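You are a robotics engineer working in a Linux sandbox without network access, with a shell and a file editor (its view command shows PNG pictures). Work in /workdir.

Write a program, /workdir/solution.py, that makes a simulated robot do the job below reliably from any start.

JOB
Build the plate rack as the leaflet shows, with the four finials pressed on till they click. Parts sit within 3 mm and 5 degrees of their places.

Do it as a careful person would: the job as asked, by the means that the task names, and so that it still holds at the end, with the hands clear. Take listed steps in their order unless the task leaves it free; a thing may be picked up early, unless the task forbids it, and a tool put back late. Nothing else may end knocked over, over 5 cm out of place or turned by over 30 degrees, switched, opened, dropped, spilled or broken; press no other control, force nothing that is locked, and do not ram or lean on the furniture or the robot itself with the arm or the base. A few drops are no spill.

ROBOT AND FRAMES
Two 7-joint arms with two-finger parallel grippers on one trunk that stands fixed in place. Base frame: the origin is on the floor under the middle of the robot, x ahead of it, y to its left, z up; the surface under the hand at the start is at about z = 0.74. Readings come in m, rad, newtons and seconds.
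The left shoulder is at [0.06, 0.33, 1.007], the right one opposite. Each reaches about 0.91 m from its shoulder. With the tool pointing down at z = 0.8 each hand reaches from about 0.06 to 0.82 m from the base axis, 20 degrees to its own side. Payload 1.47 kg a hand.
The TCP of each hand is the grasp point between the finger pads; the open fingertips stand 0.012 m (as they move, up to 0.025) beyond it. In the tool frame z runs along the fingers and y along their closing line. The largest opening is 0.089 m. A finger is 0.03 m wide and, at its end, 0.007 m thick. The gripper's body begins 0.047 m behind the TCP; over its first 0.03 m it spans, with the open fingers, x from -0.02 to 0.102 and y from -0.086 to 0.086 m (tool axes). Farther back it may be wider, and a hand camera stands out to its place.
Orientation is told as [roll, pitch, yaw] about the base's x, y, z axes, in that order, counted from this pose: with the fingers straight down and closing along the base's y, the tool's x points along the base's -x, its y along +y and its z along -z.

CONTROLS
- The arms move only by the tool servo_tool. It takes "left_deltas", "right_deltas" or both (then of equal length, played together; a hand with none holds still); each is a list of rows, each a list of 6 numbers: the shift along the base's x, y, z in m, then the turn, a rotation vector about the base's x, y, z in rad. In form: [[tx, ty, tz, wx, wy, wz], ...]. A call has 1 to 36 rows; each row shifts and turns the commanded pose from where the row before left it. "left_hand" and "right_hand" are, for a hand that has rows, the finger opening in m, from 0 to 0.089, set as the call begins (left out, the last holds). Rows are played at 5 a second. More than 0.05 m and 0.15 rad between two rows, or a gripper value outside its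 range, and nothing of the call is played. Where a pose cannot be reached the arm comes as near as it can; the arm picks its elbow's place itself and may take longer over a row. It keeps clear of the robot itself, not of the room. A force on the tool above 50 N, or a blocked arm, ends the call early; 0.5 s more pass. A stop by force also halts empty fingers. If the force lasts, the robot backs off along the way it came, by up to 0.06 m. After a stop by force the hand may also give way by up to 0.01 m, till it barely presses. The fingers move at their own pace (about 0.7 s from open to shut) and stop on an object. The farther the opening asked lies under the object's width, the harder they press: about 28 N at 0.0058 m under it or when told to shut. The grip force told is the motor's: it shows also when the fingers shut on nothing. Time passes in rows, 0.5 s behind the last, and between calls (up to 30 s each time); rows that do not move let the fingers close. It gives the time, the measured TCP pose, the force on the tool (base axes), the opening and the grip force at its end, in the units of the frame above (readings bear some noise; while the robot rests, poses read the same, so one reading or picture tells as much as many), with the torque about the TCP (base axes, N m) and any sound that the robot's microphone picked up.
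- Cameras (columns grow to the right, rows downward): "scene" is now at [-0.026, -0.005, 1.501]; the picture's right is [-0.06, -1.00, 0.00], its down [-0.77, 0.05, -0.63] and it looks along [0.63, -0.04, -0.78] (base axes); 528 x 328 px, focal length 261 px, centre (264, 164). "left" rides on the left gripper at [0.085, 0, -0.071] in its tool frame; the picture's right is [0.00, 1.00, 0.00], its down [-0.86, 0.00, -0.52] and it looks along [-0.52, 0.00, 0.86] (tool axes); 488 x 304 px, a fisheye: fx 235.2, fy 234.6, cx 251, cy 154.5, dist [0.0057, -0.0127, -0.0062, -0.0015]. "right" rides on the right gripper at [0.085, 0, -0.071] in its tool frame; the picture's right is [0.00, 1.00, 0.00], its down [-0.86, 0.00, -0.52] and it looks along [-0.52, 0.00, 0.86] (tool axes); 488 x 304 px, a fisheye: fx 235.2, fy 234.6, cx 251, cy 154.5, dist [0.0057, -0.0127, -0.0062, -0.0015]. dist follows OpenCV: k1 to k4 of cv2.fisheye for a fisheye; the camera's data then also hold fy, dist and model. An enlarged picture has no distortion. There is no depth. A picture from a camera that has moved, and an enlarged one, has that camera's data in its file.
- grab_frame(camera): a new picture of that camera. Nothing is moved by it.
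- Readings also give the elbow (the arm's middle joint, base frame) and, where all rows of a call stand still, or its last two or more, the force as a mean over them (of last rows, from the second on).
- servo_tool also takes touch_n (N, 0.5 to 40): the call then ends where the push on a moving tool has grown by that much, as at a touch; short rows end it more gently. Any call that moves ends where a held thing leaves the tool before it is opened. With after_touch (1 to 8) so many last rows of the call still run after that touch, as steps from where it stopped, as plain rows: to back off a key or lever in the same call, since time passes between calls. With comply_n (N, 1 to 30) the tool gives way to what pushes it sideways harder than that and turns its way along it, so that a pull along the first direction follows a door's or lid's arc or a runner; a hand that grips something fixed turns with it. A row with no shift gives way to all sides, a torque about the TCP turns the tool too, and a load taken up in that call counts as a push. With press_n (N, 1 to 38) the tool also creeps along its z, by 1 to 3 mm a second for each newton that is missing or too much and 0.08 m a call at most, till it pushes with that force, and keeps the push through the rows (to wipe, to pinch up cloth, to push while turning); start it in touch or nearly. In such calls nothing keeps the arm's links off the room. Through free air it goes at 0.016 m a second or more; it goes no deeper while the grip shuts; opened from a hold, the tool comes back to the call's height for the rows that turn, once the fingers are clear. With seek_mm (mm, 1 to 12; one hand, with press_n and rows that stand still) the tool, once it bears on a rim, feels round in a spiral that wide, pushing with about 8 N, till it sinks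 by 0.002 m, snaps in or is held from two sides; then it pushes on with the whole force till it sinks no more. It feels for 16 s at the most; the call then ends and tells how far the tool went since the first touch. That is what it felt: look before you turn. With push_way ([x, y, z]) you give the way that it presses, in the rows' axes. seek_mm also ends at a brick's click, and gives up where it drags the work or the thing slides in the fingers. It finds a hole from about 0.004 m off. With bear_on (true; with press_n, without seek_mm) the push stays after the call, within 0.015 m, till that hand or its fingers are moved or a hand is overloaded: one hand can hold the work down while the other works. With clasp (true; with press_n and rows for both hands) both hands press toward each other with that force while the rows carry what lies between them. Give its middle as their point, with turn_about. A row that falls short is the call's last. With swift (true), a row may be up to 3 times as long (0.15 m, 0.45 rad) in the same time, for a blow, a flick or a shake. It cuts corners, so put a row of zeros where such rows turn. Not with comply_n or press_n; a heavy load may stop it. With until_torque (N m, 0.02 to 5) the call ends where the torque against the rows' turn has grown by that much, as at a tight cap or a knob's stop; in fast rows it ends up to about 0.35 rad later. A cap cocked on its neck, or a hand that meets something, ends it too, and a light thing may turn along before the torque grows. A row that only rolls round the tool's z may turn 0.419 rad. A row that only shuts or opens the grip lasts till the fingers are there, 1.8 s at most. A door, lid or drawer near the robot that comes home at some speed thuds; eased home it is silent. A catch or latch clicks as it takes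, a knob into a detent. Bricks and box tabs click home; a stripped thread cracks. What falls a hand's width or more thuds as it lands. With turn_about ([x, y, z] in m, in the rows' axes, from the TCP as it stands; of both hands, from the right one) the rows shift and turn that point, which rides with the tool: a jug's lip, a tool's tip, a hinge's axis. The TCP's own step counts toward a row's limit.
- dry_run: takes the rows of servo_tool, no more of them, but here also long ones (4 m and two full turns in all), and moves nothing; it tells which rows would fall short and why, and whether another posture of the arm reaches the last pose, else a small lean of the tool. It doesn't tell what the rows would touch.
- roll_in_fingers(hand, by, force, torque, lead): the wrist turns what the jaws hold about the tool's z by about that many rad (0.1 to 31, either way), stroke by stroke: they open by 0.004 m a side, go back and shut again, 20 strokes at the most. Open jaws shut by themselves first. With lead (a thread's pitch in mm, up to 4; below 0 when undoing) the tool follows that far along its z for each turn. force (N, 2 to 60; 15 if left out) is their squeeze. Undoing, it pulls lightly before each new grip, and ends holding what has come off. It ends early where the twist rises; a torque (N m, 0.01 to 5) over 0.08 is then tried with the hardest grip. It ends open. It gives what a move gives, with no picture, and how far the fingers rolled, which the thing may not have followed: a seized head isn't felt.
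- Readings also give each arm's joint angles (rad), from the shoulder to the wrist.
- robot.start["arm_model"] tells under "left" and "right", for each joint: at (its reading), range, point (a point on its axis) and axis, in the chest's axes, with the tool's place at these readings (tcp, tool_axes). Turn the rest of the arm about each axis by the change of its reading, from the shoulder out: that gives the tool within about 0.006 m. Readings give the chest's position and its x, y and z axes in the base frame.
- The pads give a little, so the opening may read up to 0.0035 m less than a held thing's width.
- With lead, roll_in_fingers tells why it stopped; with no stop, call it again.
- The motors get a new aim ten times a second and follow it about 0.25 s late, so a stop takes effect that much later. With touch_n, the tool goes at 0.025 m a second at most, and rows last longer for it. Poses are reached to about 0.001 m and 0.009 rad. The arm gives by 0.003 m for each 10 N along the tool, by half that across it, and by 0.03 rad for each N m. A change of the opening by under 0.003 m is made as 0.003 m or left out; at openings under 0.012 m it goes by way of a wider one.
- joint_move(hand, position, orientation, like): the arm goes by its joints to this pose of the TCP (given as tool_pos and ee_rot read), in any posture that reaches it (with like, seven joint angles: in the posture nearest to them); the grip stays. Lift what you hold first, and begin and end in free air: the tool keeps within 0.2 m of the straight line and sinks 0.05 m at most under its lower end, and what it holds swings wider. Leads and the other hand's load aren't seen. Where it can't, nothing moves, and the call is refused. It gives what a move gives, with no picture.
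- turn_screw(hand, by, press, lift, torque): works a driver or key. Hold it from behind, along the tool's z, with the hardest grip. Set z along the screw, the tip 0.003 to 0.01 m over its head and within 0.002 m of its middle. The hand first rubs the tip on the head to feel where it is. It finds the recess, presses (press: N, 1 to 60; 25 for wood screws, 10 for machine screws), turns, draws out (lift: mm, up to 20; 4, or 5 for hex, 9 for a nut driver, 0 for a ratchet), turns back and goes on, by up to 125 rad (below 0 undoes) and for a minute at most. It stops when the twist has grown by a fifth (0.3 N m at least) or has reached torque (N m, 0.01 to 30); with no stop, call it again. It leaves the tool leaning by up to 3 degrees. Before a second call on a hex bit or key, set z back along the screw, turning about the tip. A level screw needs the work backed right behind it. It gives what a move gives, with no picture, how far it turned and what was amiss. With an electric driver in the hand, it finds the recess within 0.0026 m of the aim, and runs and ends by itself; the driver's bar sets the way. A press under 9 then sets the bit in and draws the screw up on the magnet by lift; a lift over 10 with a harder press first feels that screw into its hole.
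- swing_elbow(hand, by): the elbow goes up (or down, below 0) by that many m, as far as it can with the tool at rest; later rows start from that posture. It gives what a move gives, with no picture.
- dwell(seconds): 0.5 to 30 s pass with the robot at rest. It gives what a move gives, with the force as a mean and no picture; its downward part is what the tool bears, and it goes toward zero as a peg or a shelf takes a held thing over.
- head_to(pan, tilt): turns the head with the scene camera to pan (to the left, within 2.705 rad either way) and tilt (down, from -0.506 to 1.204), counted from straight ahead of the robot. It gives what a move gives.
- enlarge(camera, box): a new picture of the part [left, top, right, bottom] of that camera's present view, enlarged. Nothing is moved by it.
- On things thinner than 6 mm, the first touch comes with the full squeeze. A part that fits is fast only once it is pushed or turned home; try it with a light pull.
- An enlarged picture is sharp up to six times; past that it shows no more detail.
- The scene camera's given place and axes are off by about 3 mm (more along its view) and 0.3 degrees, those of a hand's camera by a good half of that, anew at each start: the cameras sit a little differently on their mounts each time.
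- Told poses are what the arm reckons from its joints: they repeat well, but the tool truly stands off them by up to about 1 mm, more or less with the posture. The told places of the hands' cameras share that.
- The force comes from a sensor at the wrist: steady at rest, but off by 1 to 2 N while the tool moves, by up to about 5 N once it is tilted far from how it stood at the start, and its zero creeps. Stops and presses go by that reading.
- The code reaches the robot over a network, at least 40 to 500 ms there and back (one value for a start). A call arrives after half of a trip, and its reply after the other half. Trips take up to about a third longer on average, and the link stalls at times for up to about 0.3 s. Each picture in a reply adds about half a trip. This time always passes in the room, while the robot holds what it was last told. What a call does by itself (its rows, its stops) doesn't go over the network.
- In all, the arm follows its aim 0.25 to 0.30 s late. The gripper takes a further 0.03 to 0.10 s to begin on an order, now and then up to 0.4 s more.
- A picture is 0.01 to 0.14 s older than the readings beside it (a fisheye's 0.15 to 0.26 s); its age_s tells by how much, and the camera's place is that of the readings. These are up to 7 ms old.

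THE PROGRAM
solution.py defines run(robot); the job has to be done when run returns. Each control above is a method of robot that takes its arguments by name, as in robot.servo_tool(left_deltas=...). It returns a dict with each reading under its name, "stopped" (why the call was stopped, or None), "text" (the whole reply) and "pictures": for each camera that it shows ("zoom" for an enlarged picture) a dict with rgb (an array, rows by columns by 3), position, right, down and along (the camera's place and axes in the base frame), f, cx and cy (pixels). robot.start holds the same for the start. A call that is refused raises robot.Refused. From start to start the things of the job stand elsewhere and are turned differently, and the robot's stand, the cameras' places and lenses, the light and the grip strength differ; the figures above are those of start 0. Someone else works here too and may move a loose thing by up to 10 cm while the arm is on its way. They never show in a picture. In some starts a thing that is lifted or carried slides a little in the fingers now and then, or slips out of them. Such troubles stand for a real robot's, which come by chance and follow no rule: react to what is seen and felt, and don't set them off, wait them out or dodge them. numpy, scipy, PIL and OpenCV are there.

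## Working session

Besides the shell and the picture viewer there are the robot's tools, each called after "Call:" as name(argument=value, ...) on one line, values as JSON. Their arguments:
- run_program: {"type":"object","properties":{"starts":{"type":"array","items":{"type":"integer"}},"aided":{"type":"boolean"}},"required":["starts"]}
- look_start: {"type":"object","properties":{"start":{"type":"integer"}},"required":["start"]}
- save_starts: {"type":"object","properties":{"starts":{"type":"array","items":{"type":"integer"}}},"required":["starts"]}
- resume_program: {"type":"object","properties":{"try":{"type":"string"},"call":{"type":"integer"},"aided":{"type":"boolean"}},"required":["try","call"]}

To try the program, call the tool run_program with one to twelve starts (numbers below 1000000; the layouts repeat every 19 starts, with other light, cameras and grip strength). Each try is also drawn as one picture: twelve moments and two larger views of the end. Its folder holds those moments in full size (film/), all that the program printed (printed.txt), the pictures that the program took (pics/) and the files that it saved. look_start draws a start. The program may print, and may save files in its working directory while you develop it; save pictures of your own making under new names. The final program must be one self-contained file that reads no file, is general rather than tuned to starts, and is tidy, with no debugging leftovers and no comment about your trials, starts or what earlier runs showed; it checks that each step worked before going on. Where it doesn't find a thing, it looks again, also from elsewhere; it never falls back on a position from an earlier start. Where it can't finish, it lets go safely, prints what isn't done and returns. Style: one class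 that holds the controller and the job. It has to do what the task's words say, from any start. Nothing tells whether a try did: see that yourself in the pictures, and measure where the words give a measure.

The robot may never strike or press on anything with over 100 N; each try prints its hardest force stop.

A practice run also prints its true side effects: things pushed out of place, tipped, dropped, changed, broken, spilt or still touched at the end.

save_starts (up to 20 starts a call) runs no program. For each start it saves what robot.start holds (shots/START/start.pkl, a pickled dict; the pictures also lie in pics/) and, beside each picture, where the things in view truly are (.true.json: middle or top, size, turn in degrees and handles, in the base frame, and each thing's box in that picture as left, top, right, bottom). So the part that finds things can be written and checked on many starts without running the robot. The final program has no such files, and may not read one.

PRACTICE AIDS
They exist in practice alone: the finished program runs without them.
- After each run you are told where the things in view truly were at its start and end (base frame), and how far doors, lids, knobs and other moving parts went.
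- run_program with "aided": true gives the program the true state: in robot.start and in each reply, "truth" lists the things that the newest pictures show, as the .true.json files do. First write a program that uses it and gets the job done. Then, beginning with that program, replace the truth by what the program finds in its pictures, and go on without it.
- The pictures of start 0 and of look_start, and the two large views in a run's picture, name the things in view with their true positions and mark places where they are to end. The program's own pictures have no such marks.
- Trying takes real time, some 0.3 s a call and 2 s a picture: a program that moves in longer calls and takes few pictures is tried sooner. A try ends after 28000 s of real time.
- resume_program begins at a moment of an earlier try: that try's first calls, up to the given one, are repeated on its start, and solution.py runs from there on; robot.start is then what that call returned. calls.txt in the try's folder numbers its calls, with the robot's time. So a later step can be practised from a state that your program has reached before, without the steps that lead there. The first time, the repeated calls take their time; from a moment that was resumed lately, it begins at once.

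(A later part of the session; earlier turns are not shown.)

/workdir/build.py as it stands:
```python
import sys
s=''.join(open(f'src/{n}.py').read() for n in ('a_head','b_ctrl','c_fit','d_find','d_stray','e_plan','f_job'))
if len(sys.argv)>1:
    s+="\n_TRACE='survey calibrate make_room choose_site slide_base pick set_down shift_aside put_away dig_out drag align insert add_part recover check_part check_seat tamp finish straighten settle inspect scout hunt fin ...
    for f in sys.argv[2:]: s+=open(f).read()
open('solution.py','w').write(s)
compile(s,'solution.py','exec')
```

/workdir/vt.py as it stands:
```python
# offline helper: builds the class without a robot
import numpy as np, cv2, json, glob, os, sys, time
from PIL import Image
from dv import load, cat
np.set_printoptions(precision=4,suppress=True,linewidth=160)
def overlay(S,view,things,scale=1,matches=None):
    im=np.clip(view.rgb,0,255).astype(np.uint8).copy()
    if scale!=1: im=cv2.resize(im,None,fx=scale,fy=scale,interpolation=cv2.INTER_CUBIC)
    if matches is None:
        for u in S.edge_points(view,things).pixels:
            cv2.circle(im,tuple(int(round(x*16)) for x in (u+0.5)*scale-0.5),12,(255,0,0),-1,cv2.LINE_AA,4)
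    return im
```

Call:
run_program(starts=[38,39,40,41,42,43,47,49,50,53,54,56], aided=true)

```text
start 38: the program ran to its end; ended at 2034 s after 924 calls; force stops 0; side effects: none; picture: runs/021_start38/film.png
truly, at the start (base frame, m): plate rack base middle [0.694, 0.003, 0.751], turned -89.0 degrees; corner post middle [0.703, 0.369, 0.818], turned -90.0 degrees; corner post middle [0.703, 0.323, 0.818], turned -90.0 degrees; corner post middle [0.703, 0.277, 0.818], turned -90.0 degrees; corner post middle [0.703, 0.231, 0.818], turned -90.0 degrees; dowel middle [0.655, 0.369, 0.804], turned -90.0 degrees; dowel middle [0.655, 0.323, 0.804], turned -90.0 degrees; dowel middle [0.655, 0.277, 0.804], turned -90.0 degrees; dowel middle [0.655, 0.231, 0.804], turned -90.0 degrees; dowel middle [0.607, 0.369, 0.804], turned -90.0 degrees; dowel middle [0.607, 0.323, 0.804], turned -90.0 degrees; dowel middle [0.607, 0.277, 0.804], turned -90.0 degrees; dowel middle [0.607, 0.231, 0.804], turned -90.0 degrees; drilled top rail middle [0.715, -0.223, 0.76], turned 0.0 degrees; walnut cap strip middle [0.717, -0.327, 0.756], turned 1.0 degrees; drilled top rail middle [0.715, -0.281, 0.76], turned 0.0 degrees
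truly, at the end (base frame, m): plate rack base middle [0.634, 0.014, 0.751], turned -90.0 degrees; corner post middle [0.583, 0.139, 0.814], turned -123.0 degrees; corner post middle [0.584, -0.111, 0.814], turned -129.0 degrees; corner post middle [0.672, 0.172, 0.773], turned -147.0 degrees; corner post middle [0.684, -0.111, 0.814], turned -117.0 degrees; dowel middle [0.584, -0.012, 0.805], turned -129.0 degrees; dowel middle [0.584, -0.062, 0.805], turned -126.0 degrees; dowel middle [0.684, 0.09, 0.805], turned -101.0 degrees; dowel middle [0.684, 0.04, 0.805], turned -53.0 degrees; dowel middle [0.684, -0.01, 0.805], turned -124.0 degrees; dowel middle [0.727, -0.106, 0.761], turned -160.0 degrees; dowel middle [0.809, -0.002, 0.746], turned 55.0 degrees; dowel middle [0.695, -0.05, 0.826], turned 130.0 degrees; drilled top rail middle [0.728, -0.078, 0.767], turned -34.0 degrees; walnut cap strip middle [0.717, -0.327, 0.756], turned 1.0 degrees; drilled top rail middle [0.584, 0.013, 0.855], turned 90.0 degrees
Trouble: the dowel in the hand and the rack cannot be made out.
Trouble: a dowel slipped out of the fingers.
Trouble: a dowel slipped out of the fingers.
Trouble: the dowel does not sit in its place.
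Trouble: the dowel does not sit in its place.
Trouble: a dowel is not where it was seen.
Trouble: no hand gets at a dowel.
Trouble: no hand gets at a dowel.
Trouble: no hand gets at a dowel.
Trouble: no hand gets at a dowel.
Trouble: no hand gets at a dowel.
Trouble: no hand gets at a dowel.
The rack is not finished: the same step failed again and again. Still to be fitted: dowel x 2, strip x 2, finial x 4.
real 3096 cpu 291

start 39: the program ran to its end; ended at 1597 s after 838 calls; force stops 0; side effects: none; picture: runs/021_start39/film.png
truly, at the start (base frame, m): plate rack base middle [0.724, 0.144, 0.751], turned 93.0 degrees; corner post middle [0.703, 0.519, 0.818], turned -90.0 degrees; corner post middle [0.703, 0.473, 0.818], turned -90.0 degrees; corner post middle [0.703, 0.427, 0.818], turned -90.0 degrees; corner post middle [0.703, 0.381, 0.818], turned -90.0 degrees; dowel middle [0.655, 0.519, 0.804], turned -90.0 degrees; dowel middle [0.655, 0.473, 0.804], turned -90.0 degrees; dowel middle [0.655, 0.427, 0.804], turned -90.0 degrees; dowel middle [0.655, 0.381, 0.804], turned -90.0 degrees; dowel middle [0.607, 0.519, 0.804], turned -90.0 degrees; dowel middle [0.607, 0.473, 0.804], turned -90.0 degrees; dowel middle [0.607, 0.427, 0.804], turned -90.0 degrees; dowel middle [0.607, 0.381, 0.804], turned -90.0 degrees; drilled top rail middle [0.737, -0.091, 0.76], turned -170.0 degrees; walnut cap strip middle [0.751, -0.186, 0.756], turned 4.0 degrees; drilled top rail middle [0.646, -0.311, 0.748], turned 174.0 degrees
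truly, at the end (base frame, m): plate rack base middle [0.545, 0.13, 0.751], turned 93.0 degrees; corner post middle [0.49, 0.252, 0.814], turned -117.0 degrees; corner post middle [0.501, 0.002, 0.814], turned -139.0 degrees; corner post middle [0.59, 0.256, 0.814], turned -106.0 degrees; corner post middle [0.602, 0.007, 0.814], turned -125.0 degrees; dowel middle [0.492, 0.202, 0.805], turned -121.0 degrees; dowel middle [0.495, 0.152, 0.805], turned -125.0 degrees; dowel middle [0.497, 0.102, 0.805], turned -127.0 degrees; dowel middle [0.499, 0.052, 0.805], turned -128.0 degrees; dowel middle [0.592, 0.207, 0.805], turned -122.0 degrees; dowel middle [0.595, 0.157, 0.805], turned -122.0 degrees; dowel middle [0.597, 0.107, 0.805], turned -123.0 degrees; dowel middle [0.599, 0.057, 0.805], turned -124.0 degrees; drilled top rail middle [0.496, 0.127, 0.855], turned -87.0 degrees; walnut cap strip middle [0.495, 0.127, 0.867], turned 93.0 degrees; drilled top rail middle [0.596, 0.131, 0.855], turned -87.0 degrees
The rack is built.
real 3428 cpu 121

start 40: the program ran to its end; ended at 393 s after 218 calls; force stops 1, the hardest at 60 N; side effects: none; picture: runs/021_start40/film.png
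truly, at the start (base frame, m): plate rack base middle [0.664, -0.046, 0.751], turned 83.0 degrees; corner post middle [0.603, 0.319, 0.818], turned -90.0 degrees; corner post middle [0.603, 0.273, 0.818], turned -90.0 degrees; corner post middle [0.603, 0.227, 0.818], turned -90.0 degrees; corner post middle [0.603, 0.181, 0.818], turned -90.0 degrees; dowel middle [0.555, 0.319, 0.804], turned -90.0 degrees; dowel middle [0.555, 0.273, 0.804], turned -90.0 degrees; dowel middle [0.555, 0.227, 0.804], turned -90.0 degrees; dowel middle [0.555, 0.181, 0.804], turned -90.0 degrees; dowel middle [0.507, 0.319, 0.804], turned -90.0 degrees; dowel middle [0.507, 0.273, 0.804], turned -90.0 degrees; dowel middle [0.507, 0.227, 0.804], turned -90.0 degrees; dowel middle [0.507, 0.181, 0.804], turned -90.0 degrees; drilled top rail middle [0.417, -0.236, 0.748], turned 81.0 degrees; walnut cap strip middle [0.615, -0.389, 0.756], turned 0.0 degrees; drilled top rail middle [0.615, -0.331, 0.76], turned 0.0 degrees
truly, at the end (base frame, m): plate rack base middle [0.623, -0.021, 0.751], turned 83.0 degrees; corner post middle [0.603, 0.319, 0.818], turned -90.0 degrees; corner post middle [0.559, -0.139, 0.814], turned -127.0 degrees; corner post middle [0.688, 0.098, 0.814], turned -99.0 degrees; corner post middle [0.658, -0.151, 0.814], turned -115.0 degrees; dowel middle [0.555, 0.319, 0.804], turned -90.0 degrees; dowel middle [0.555, 0.273, 0.804], turned -90.0 degrees; dowel middle [0.555, 0.227, 0.804], turned -90.0 degrees; dowel middle [0.555, 0.181, 0.804], turned -90.0 degrees; dowel middle [0.507, 0.319, 0.804], turned -90.0 degrees; dowel middle [0.507, 0.273, 0.804], turned -90.0 degrees; dowel middle [0.507, 0.227, 0.804], turned -90.0 degrees; dowel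 middle [0.507, 0.181, 0.804], turned -90.0 degrees; drilled top rail middle [0.417, -0.236, 0.748], turned 81.0 degrees; walnut cap strip middle [0.615, -0.389, 0.756], turned 0.0 degrees; drilled top rail middle [0.615, -0.331, 0.76], turned 0.0 degrees
Trouble: the post does not go into its place.
Trouble: the post does not go into its place.
Trouble: the left arm was stopped: stopped in row 24 (right hand): the force on the tool passed its limit at 60 N (the readings are from after the stop) (hand on the other arm); the commanded pose is now the measured one.
Trouble: the left hand did not reach its place.
Trouble: the post in the hand and the rack cannot be made out.
, points)
           ~~~~~~~~~^^^^^^^^^^^^^^^^
  File "solution.py", line 644, in look
    lens = self.lens[camera]
           ~~~~~~~~~^^^^^^^^
KeyError: None

real 800 cpu 90

start 41: the program did not end by itself; ended at 55 s after 24 calls; force stops 0; side effects: none; picture: runs/021_start41/film.png
truly, at the start (base frame, m): plate rack base middle [0.591, -0.078, 0.751], turned 90.0 degrees; corner post middle [0.603, 0.319, 0.818], turned -90.0 degrees; corner post middle [0.603, 0.273, 0.818], turned -90.0 degrees; corner post middle [0.603, 0.227, 0.818], turned -90.0 degrees; corner post middle [0.603, 0.181, 0.818], turned -90.0 degrees; dowel middle [0.555, 0.319, 0.804], turned -90.0 degrees; dowel middle [0.555, 0.273, 0.804], turned -90.0 degrees; dowel middle [0.555, 0.227, 0.804], turned -90.0 degrees; dowel middle [0.555, 0.181, 0.804], turned -90.0 degrees; dowel middle [0.507, 0.319, 0.804], turned -90.0 degrees; dowel middle [0.507, 0.273, 0.804], turned -90.0 degrees; dowel middle [0.507, 0.227, 0.804], turned -90.0 degrees; dowel middle [0.507, 0.181, 0.804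], turned -90.0 degrees; drilled top rail middle [0.615, -0.273, 0.76], turned 0.0 degrees; walnut cap strip middle [0.576, -0.395, 0.756], turned 2.0 degrees; drilled top rail middle [0.615, -0.331, 0.76], turned 0.0 degrees
truly, at the end (base frame, m): plate rack base middle [0.591, -0.078, 0.751], turned 90.0 degrees; corner post middle [0.603, 0.319, 0.818], turned -90.0 degrees; corner post middle [0.603, 0.273, 0.818], turned -90.0 degrees; corner post middle [0.603, 0.227, 0.818], turned -90.0 degrees; corner post middle [0.603, 0.181, 0.818], turned -90.0 degrees; dowel middle [0.555, 0.319, 0.804], turned -90.0 degrees; dowel middle [0.555, 0.273, 0.804], turned -90.0 degrees; dowel middle [0.555, 0.227, 0.804], turned -90.0 degrees; dowel middle [0.555, 0.181, 0.804], turned -90.0 degrees; dowel middle [0.507, 0.319, 0.804], turned -90.0 degrees; dowel middle [0.507, 0.273, 0.804], turned -90.0 degrees; dowel middle [0.507, 0.227, 0.804], turned -90.0 degrees; dowel middle [0.507, 0.181, 0.804], turned -90.0 degrees; drilled top rail middle [0.615, -0.273, 0.76], turned 0.0 degrees; walnut cap strip middle [0.576, -0.395, 0.756], turned 2.0 degrees; drilled top rail middle [0.615, -0.331, 0.76], turned 0.0 degrees

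start 42: the program ran to its end; ended at 1980 s after 904 calls; force stops 0; side effects: none; picture: runs/021_start42/film.png
truly, at the start (base frame, m): plate rack base middle [0.689, 0.109, 0.751], turned 88.0 degrees; corner post middle [0.703, 0.469, 0.818], turned -90.0 degrees; corner post middle [0.703, 0.423, 0.818], turned -90.0 degrees; corner post middle [0.703, 0.377, 0.818], turned -90.0 degrees; corner post middle [0.703, 0.331, 0.818], turned -90.0 degrees; dowel middle [0.655, 0.469, 0.804], turned -90.0 degrees; dowel middle [0.655, 0.423, 0.804], turned -90.0 degrees; dowel middle [0.655, 0.377, 0.804], turned -90.0 degrees; dowel middle [0.655, 0.331, 0.804], turned -90.0 degrees; dowel middle [0.607, 0.469, 0.804], turned -90.0 degrees; dowel middle [0.607, 0.423, 0.804], turned -90.0 degrees; dowel middle [0.607, 0.377, 0.804], turned -90.0 degrees; dowel middle [0.607, 0.331, 0.804], turned -90.0 degrees; drilled top rail middle [0.715, -0.123, 0.76], turned 0.0 degrees; walnut cap strip middle [0.815, -0.203, 0.755], turned 11.0 degrees; drilled top rail middle [0.674, -0.074, 0.748], turned 1.0 degrees
truly, at the end (base frame, m): plate rack base middle [0.572, 0.11, 0.751], turned 88.0 degrees; corner post middle [0.527, 0.237, 0.814], turned -114.0 degrees; corner post middle [0.518, -0.013, 0.814], turned -135.0 degrees; corner post middle [0.627, 0.233, 0.814], turned -104.0 degrees; corner post middle [0.618, -0.016, 0.814], turned -122.0 degrees; dowel middle [0.525, 0.187, 0.805], turned -120.0 degrees; dowel middle [0.523, 0.137, 0.805], turned -122.0 degrees; dowel middle [0.521, 0.087, 0.805], turned -125.0 degrees; dowel middle [0.519, 0.037, 0.805], turned -123.0 degrees; dowel middle [0.625, 0.183, 0.805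], turned -118.0 degrees; dowel middle [0.623, 0.134, 0.805], turned -119.0 degrees; dowel middle [0.621, 0.084, 0.805], turned -121.0 degrees; dowel middle [0.62, 0.034, 0.805], turned -118.0 degrees; drilled top rail middle [0.623, 0.109, 0.855], turned 88.0 degrees; walnut cap strip middle [0.622, 0.109, 0.867], turned 88.0 degrees; drilled top rail middle [0.522, 0.112, 0.855], turned 88.0 degrees
Trouble: the fingers did not close on a strip.
The rack is built.
real 4073 cpu 139

start 43: the program ran to its end; ended at 1479 s after 827 calls; force stops 0; side effects: none; picture: runs/021_start43/film.png
truly, at the start (base frame, m): plate rack base middle [0.69, 0.111, 0.751], turned -78.0 degrees; corner post middle [0.653, 0.469, 0.818], turned -90.0 degrees; corner post middle [0.653, 0.423, 0.818], turned -90.0 degrees; corner post middle [0.653, 0.377, 0.818], turned -90.0 degrees; corner post middle [0.653, 0.331, 0.818], turned -90.0 degrees; dowel middle [0.605, 0.469, 0.804], turned -90.0 degrees; dowel middle [0.605, 0.423, 0.804], turned -90.0 degrees; dowel middle [0.605, 0.377, 0.804], turned -90.0 degrees; dowel middle [0.605, 0.331, 0.804], turned -90.0 degrees; dowel middle [0.557, 0.469, 0.804], turned -90.0 degrees; dowel middle [0.557, 0.423, 0.804], turned -90.0 degrees; dowel middle [0.557, 0.377, 0.804], turned -90.0 degrees; dowel middle [0.557, 0.331, 0.804], turned -90.0 degrees; drilled top rail middle [0.665, -0.123, 0.76], turned 0.0 degrees; walnut cap strip middle [0.663, -0.234, 0.756], turned 1.0 degrees; drilled top rail middle [0.665, -0.181, 0.76], turned 0.0 degrees
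truly, at the end (base frame, m): plate rack base middle [0.558, 0.08, 0.751], turned -79.0 degrees; corner post middle [0.484, 0.192, 0.814], turned -121.0 degrees; corner post middle [0.534, -0.053, 0.814], turned -138.0 degrees; corner post middle [0.583, 0.212, 0.814], turned -111.0 degrees; corner post middle [0.632, -0.033, 0.814], turned -122.0 degrees; dowel middle [0.494, 0.143, 0.806], turned -125.0 degrees; dowel middle [0.504, 0.094, 0.805], turned -128.0 degrees; dowel middle [0.514, 0.045, 0.805], turned -130.0 degrees; dowel middle [0.524, -0.004, 0.805], turned -126.0 degrees; dowel middle [0.592, 0.163, 0.805], turned -122.0 degrees; dowel middle [0.602, 0.114, 0.805], turned -122.0 degrees; dowel middle [0.612, 0.065, 0.805], turned -121.0 degrees; dowel middle [0.622, 0.016, 0.805], turned -119.0 degrees; drilled top rail middle [0.509, 0.069, 0.855], turned 102.0 degrees; walnut cap strip middle [0.51, 0.07, 0.867], turned 101.0 degrees; drilled top rail middle [0.607, 0.09, 0.855], turned 102.0 degrees
The rack is built.
real 3371 cpu 149

start 47: the program ran to its end; ended at 1765 s after 993 calls; force stops 0; side effects: none; picture: runs/021_start47/film.png
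truly, at the start (base frame, m): plate rack base middle [0.751, 0.117, 0.751], turned -88.0 degrees; corner post middle [0.753, 0.469, 0.818], turned -90.0 degrees; corner post middle [0.753, 0.423, 0.818], turned -90.0 degrees; corner post middle [0.753, 0.377, 0.818], turned -90.0 degrees; corner post middle [0.753, 0.331, 0.818], turned -90.0 degrees; dowel middle [0.705, 0.469, 0.804], turned -90.0 degrees; dowel middle [0.705, 0.423, 0.804], turned -90.0 degrees; dowel middle [0.705, 0.377, 0.804], turned -90.0 degrees; dowel middle [0.705, 0.331, 0.804], turned -90.0 degrees; dowel middle [0.657, 0.469, 0.804], turned -90.0 degrees; dowel middle [0.657, 0.423, 0.804], turned -90.0 degrees; dowel middle [0.657, 0.377, 0.804], turned -90.0 degrees; dowel middle [0.657, 0.331, 0.804], turned -90.0 degrees; drilled top rail middle [0.781, -0.107, 0.76], turned 167.0 degrees; walnut cap strip middle [0.768, -0.247, 0.756], turned -1.0 degrees; drilled top rail middle [0.765, -0.181, 0.76], turned 0.0 degrees
truly, at the end (base frame, m): plate rack base middle [0.559, 0.103, 0.751], turned -88.0 degrees; corner post middle [0.504, 0.226, 0.814], turned -24.0 degrees; corner post middle [0.514, -0.024, 0.814], turned -137.0 degrees; corner post middle [0.604, 0.23, 0.814], turned -105.0 degrees; corner post middle [0.614, -0.02, 0.814], turned -114.0 degrees; dowel middle [0.506, 0.176, 0.805], turned -122.0 degrees; dowel middle [0.508, 0.126, 0.805], turned -124.0 degrees; dowel middle [0.51, 0.076, 0.805], turned -127.0 degrees; dowel middle [0.512, 0.026, 0.805], turned -124.0 degrees; dowel middle [0.605, 0.18, 0.805], turned -119.0 degrees; dowel middle [0.607, 0.13, 0.806], turned -120.0 degrees; dowel middle [0.61, 0.08, 0.805], turned -122.0 degrees; dowel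 middle [0.612, 0.03, 0.805], turned -119.0 degrees; drilled top rail middle [0.509, 0.101, 0.855], turned -88.0 degrees; walnut cap strip middle [0.609, 0.105, 0.867], turned 92.0 degrees; drilled top rail middle [0.608, 0.105, 0.855], turned 92.0 degrees
Trouble: a post slipped out of the fingers.
Trouble: a post slipped out of the fingers.
The rack is built.
real 3689 cpu 156

start 49: the program ran to its end; ended at 1619 s after 873 calls; force stops 0; side effects: none; picture: runs/021_start49/film.png
truly, at the start (base frame, m): plate rack base middle [0.714, 0.164, 0.751], turned 93.0 degrees; corner post middle [0.653, 0.519, 0.818], turned -90.0 degrees; corner post middle [0.653, 0.473, 0.818], turned -90.0 degrees; corner post middle [0.653, 0.427, 0.818], turned -90.0 degrees; corner post middle [0.653, 0.381, 0.818], turned -90.0 degrees; dowel middle [0.605, 0.519, 0.804], turned -90.0 degrees; dowel middle [0.605, 0.473, 0.804], turned -90.0 degrees; dowel middle [0.605, 0.427, 0.804], turned -90.0 degrees; dowel middle [0.605, 0.381, 0.804], turned -90.0 degrees; dowel middle [0.557, 0.519, 0.804], turned -90.0 degrees; dowel middle [0.557, 0.473, 0.804], turned -90.0 degrees; dowel middle [0.557, 0.427, 0.804], turned -90.0 degrees; dowel middle [0.557, 0.381, 0.804], turned -90.0 degrees; drilled top rail middle [0.665, -0.073, 0.76], turned 0.0 degrees; walnut cap strip middle [0.665, -0.189, 0.756], turned 0.0 degrees; drilled top rail middle [0.665, -0.131, 0.76], turned 0.0 degrees
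truly, at the end (base frame, m): plate rack base middle [0.554, 0.121, 0.751], turned 93.0 degrees; corner post middle [0.498, 0.243, 0.814], turned -119.0 degrees; corner post middle [0.512, -0.006, 0.814], turned -141.0 degrees; corner post middle [0.597, 0.249, 0.814], turned -108.0 degrees; corner post middle [0.612, -0.001, 0.814], turned -127.0 degrees; dowel middle [0.5, 0.193, 0.805], turned -125.0 degrees; dowel middle [0.503, 0.143, 0.805], turned -126.0 degrees; dowel middle [0.506, 0.094, 0.805], turned -128.0 degrees; dowel middle [0.509, 0.044, 0.805], turned -130.0 degrees; dowel middle [0.6, 0.199, 0.805], turned -123.0 degrees; dowel middle [0.603, 0.149, 0.805], turned -122.0 degrees; dowel middle [0.606, 0.099, 0.805], turned -124.0 degrees; dowel middle [0.609, 0.049, 0.805], turned -124.0 degrees; drilled top rail middle [0.504, 0.118, 0.855], turned 93.0 degrees; walnut cap strip middle [0.605, 0.124, 0.867], turned 93.0 degrees; drilled top rail middle [0.604, 0.124, 0.855], turned 93.0 degrees
Trouble: a finial is not where it was seen.
The rack is built.
real 3317 cpu 137

start 50: the program did not end by itself; ended at 71 s after 28 calls; force stops 0; side effects: none; picture: runs/021_start50/film.png
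truly, at the start (base frame, m): plate rack base middle [0.707, -0.01, 0.751], turned -69.0 degrees; corner post middle [0.653, 0.319, 0.818], turned -90.0 degrees; corner post middle [0.653, 0.273, 0.818], turned -90.0 degrees; corner post middle [0.653, 0.227, 0.818], turned -90.0 degrees; corner post middle [0.653, 0.181, 0.818], turned -90.0 degrees; dowel middle [0.605, 0.319, 0.804], turned -90.0 degrees; dowel middle [0.605, 0.273, 0.804], turned -90.0 degrees; dowel middle [0.605, 0.227, 0.804], turned -90.0 degrees; dowel middle [0.605, 0.181, 0.804], turned -90.0 degrees; dowel middle [0.557, 0.319, 0.804], turned -90.0 degrees; dowel middle [0.557, 0.273, 0.804], turned -90.0 degrees; dowel middle [0.557, 0.227, 0.804], turned -90.0 degrees; dowel middle [0.557, 0.181, 0.804], turned -90.0 degrees; drilled top rail middle [0.665, -0.273, 0.76], turned 0.0 degrees; walnut cap strip middle [0.668, -0.382, 0.756], turned -3.0 degrees; drilled top rail middle [0.665, -0.331, 0.76], turned 0.0 degrees
truly, at the end (base frame, m): plate rack base middle [0.707, -0.01, 0.751], turned -69.0 degrees; corner post middle [0.653, 0.319, 0.818], turned -90.0 degrees; corner post middle [0.653, 0.273, 0.818], turned -90.0 degrees; corner post middle [0.653, 0.227, 0.818], turned -90.0 degrees; corner post middle [0.653, 0.181, 0.818], turned -90.0 degrees; dowel middle [0.605, 0.319, 0.804], turned -90.0 degrees; dowel middle [0.605, 0.273, 0.804], turned -90.0 degrees; dowel middle [0.605, 0.227, 0.804], turned -90.0 degrees; dowel middle [0.605, 0.181, 0.804], turned -90.0 degrees; dowel middle [0.557, 0.319, 0.804], turned -90.0 degrees; dowel middle [0.557, 0.273, 0.804], turned -90.0 degrees; dowel middle [0.557, 0.227, 0.804], turned -90.0 degrees; dowel middle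 [0.557, 0.181, 0.804], turned -90.0 degrees; drilled top rail middle [0.665, -0.273, 0.76], turned 0.0 degrees; walnut cap strip middle [0.668, -0.382, 0.756], turned -3.0 degrees; drilled top rail middle [0.665, -0.331, 0.76], turned 0.0 degrees

start 53: the program ran to its end; ended at 372 s after 187 calls; force stops 0; side effects: none; picture: runs/021_start53/film.png
truly, at the start (base frame, m): plate rack base middle [0.62, 0.115, 0.751], turned 92.0 degrees; corner post middle [0.603, 0.519, 0.818], turned -90.0 degrees; corner post middle [0.603, 0.473, 0.818], turned -90.0 degrees; corner post middle [0.603, 0.427, 0.818], turned -90.0 degrees; corner post middle [0.603, 0.381, 0.818], turned -90.0 degrees; dowel middle [0.555, 0.519, 0.804], turned -90.0 degrees; dowel middle [0.555, 0.473, 0.804], turned -90.0 degrees; dowel middle [0.555, 0.427, 0.804], turned -90.0 degrees; dowel middle [0.555, 0.381, 0.804], turned -90.0 degrees; dowel middle [0.507, 0.519, 0.804], turned -90.0 degrees; dowel middle [0.507, 0.473, 0.804], turned -90.0 degrees; dowel middle [0.507, 0.427, 0.804], turned -90.0 degrees; dowel middle [0.507, 0.381, 0.804], turned -90.0 degrees; drilled top rail middle [0.615, -0.073, 0.76], turned 0.0 degrees; walnut cap strip middle [0.612, -0.195, 0.756], turned 2.0 degrees; drilled top rail middle [0.491, -0.131, 0.758], turned -4.0 degrees
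truly, at the end (base frame, m): plate rack base middle [0.515, 0.157, 0.751], turned 91.0 degrees; corner post middle [0.603, 0.519, 0.818], turned -90.0 degrees; corner post middle [0.468, 0.031, 0.814], turned -138.0 degrees; corner post middle [0.563, 0.283, 0.814], turned -106.0 degrees; corner post middle [0.568, 0.033, 0.814], turned -126.0 degrees; dowel middle [0.555, 0.519, 0.804], turned -90.0 degrees; dowel middle [0.555, 0.473, 0.804], turned -90.0 degrees; dowel middle [0.555, 0.427, 0.804], turned -90.0 degrees; dowel middle [0.555, 0.381, 0.804], turned -90.0 degrees; dowel middle [0.507, 0.519, 0.804], turned -90.0 degrees; dowel middle [0.507, 0.473, 0.804], turned -90.0 degrees; dowel middle [0.507, 0.427, 0.804], turned -90.0 degrees; dowel middle [0.507, 0.381, 0.804], turned -90.0 degrees; drilled top rail middle [0.615, -0.073, 0.76], turned 0.0 degrees; walnut cap strip middle [0.612, -0.195, 0.756], turned 2.0 degrees; drilled top rail middle [0.491, -0.131, 0.758], turned -4.0 degrees
Trouble: the post does not go into its place.
, points)
           ~~~~~~~~~^^^^^^^^^^^^^^^^
  File "solution.py", line 644, in look
    lens = self.lens[camera]
           ~~~~~~~~~^^^^^^^^
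KeyError: None

real 718 cpu 66

start 54: the program ran to its end; ended at 1505 s after 894 calls; force stops 0; side effects: none; picture: runs/021_start54/film.png
truly, at the start (base frame, m): plate rack base middle [0.683, 0.094, 0.751], turned -88.0 degrees; corner post middle [0.703, 0.469, 0.818], turned -90.0 degrees; corner post middle [0.703, 0.423, 0.818], turned -90.0 degrees; corner post middle [0.703, 0.377, 0.818], turned -90.0 degrees; corner post middle [0.703, 0.331, 0.818], turned -90.0 degrees; dowel middle [0.655, 0.469, 0.804], turned -90.0 degrees; dowel middle [0.655, 0.423, 0.804], turned -90.0 degrees; dowel middle [0.655, 0.377, 0.804], turned -90.0 degrees; dowel middle [0.655, 0.331, 0.804], turned -90.0 degrees; dowel middle [0.607, 0.469, 0.804], turned -90.0 degrees; dowel middle [0.607, 0.423, 0.804], turned -90.0 degrees; dowel middle [0.607, 0.377, 0.804], turned -90.0 degrees; dowel middle [0.607, 0.331, 0.804], turned -90.0 degrees; drilled top rail middle [0.73, -0.144, 0.76], turned 6.0 degrees; walnut cap strip middle [0.754, -0.247, 0.756], turned 0.0 degrees; drilled top rail middle [0.527, -0.082, 0.748], turned -89.0 degrees
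truly, at the end (base frame, m): plate rack base middle [0.573, 0.096, 0.751], turned -87.0 degrees; corner post middle [0.517, 0.218, 0.814], turned -116.0 degrees; corner post middle [0.529, -0.031, 0.814], turned -136.0 degrees; corner post middle [0.617, 0.223, 0.814], turned -105.0 degrees; corner post middle [0.629, -0.026, 0.814], turned -123.0 degrees; dowel middle [0.519, 0.169, 0.805], turned -122.0 degrees; dowel middle [0.522, 0.119, 0.805], turned -124.0 degrees; dowel middle [0.524, 0.069, 0.805], turned -124.0 degrees; dowel middle [0.527, 0.019, 0.805], turned -123.0 degrees; dowel middle [0.619, 0.173, 0.805], turned -119.0 degrees; dowel middle [0.621, 0.123, 0.805], turned -121.0 degrees; dowel middle [0.624, 0.074, 0.805], turned -120.0 degrees; dowel middle [0.626, 0.024, 0.805], turned -118.0 degrees; drilled top rail middle [0.523, 0.094, 0.855], turned 93.0 degrees; walnut cap strip middle [0.623, 0.099, 0.867], turned 93.0 degrees; drilled top rail middle [0.623, 0.098, 0.855], turned -87.0 degrees
Trouble: the fingers missed the holes of the base.
The rack is built.
real 3261 cpu 134

start 56: the program did not end by itself; ended at 68 s after 28 calls; force stops 0; side effects: none; picture: runs/021_start56/film.png
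truly, at the start (base frame, m): plate rack base middle [0.75, 0.107, 0.751], turned -73.0 degrees; corner post middle [0.703, 0.469, 0.818], turned -90.0 degrees; corner post middle [0.703, 0.423, 0.818], turned -90.0 degrees; corner post middle [0.703, 0.377, 0.818], turned -90.0 degrees; corner post middle [0.703, 0.331, 0.818], turned -90.0 degrees; dowel middle [0.655, 0.469, 0.804], turned -90.0 degrees; dowel middle [0.655, 0.423, 0.804], turned -90.0 degrees; dowel middle [0.655, 0.377, 0.804], turned -90.0 degrees; dowel middle [0.655, 0.331, 0.804], turned -90.0 degrees; dowel middle [0.607, 0.469, 0.804], turned -90.0 degrees; dowel middle [0.607, 0.423, 0.804], turned -90.0 degrees; dowel middle [0.607, 0.377, 0.804], turned -90.0 degrees; dowel middle [0.607, 0.331, 0.804], turned -90.0 degrees; drilled top rail middle [0.661, -0.079, 0.754], turned 2.0 degrees; walnut cap strip middle [0.715, -0.239, 0.756], turned 0.0 degrees; drilled top rail middle [0.796, -0.18, 0.76], turned -6.0 degrees
truly, at the end (base frame, m): plate rack base middle [0.75, 0.107, 0.751], turned -73.0 degrees; corner post middle [0.703, 0.469, 0.818], turned -90.0 degrees; corner post middle [0.703, 0.423, 0.818], turned -90.0 degrees; corner post middle [0.703, 0.377, 0.818], turned -90.0 degrees; corner post middle [0.703, 0.331, 0.818], turned -90.0 degrees; dowel middle [0.655, 0.469, 0.804], turned -90.0 degrees; dowel middle [0.655, 0.331, 0.804], turned -90.0 degrees; dowel middle [0.607, 0.331, 0.804], turned -90.0 degrees; drilled top rail middle [0.661, -0.079, 0.754], turned 2.0 degrees; walnut cap strip middle [0.715, -0.239, 0.756], turned 0.0 degrees; drilled top rail middle [0.796, -0.18, 0.76], turned -6.0 degrees; walnut cap strip middle [0.681, -0.339,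 0.751], turned 8.0 degrees; finial middle [0.563, -0.031, 0.755], turned 102.0 degrees; finial middle [0.585, 0.215, 0.755], turned -83.0 degrees; finial middle [0.5, 0.127, 0.755], turned 105.0 degrees; finial middle [0.602, 0.112, 0.755], turned 93.0 degrees
```

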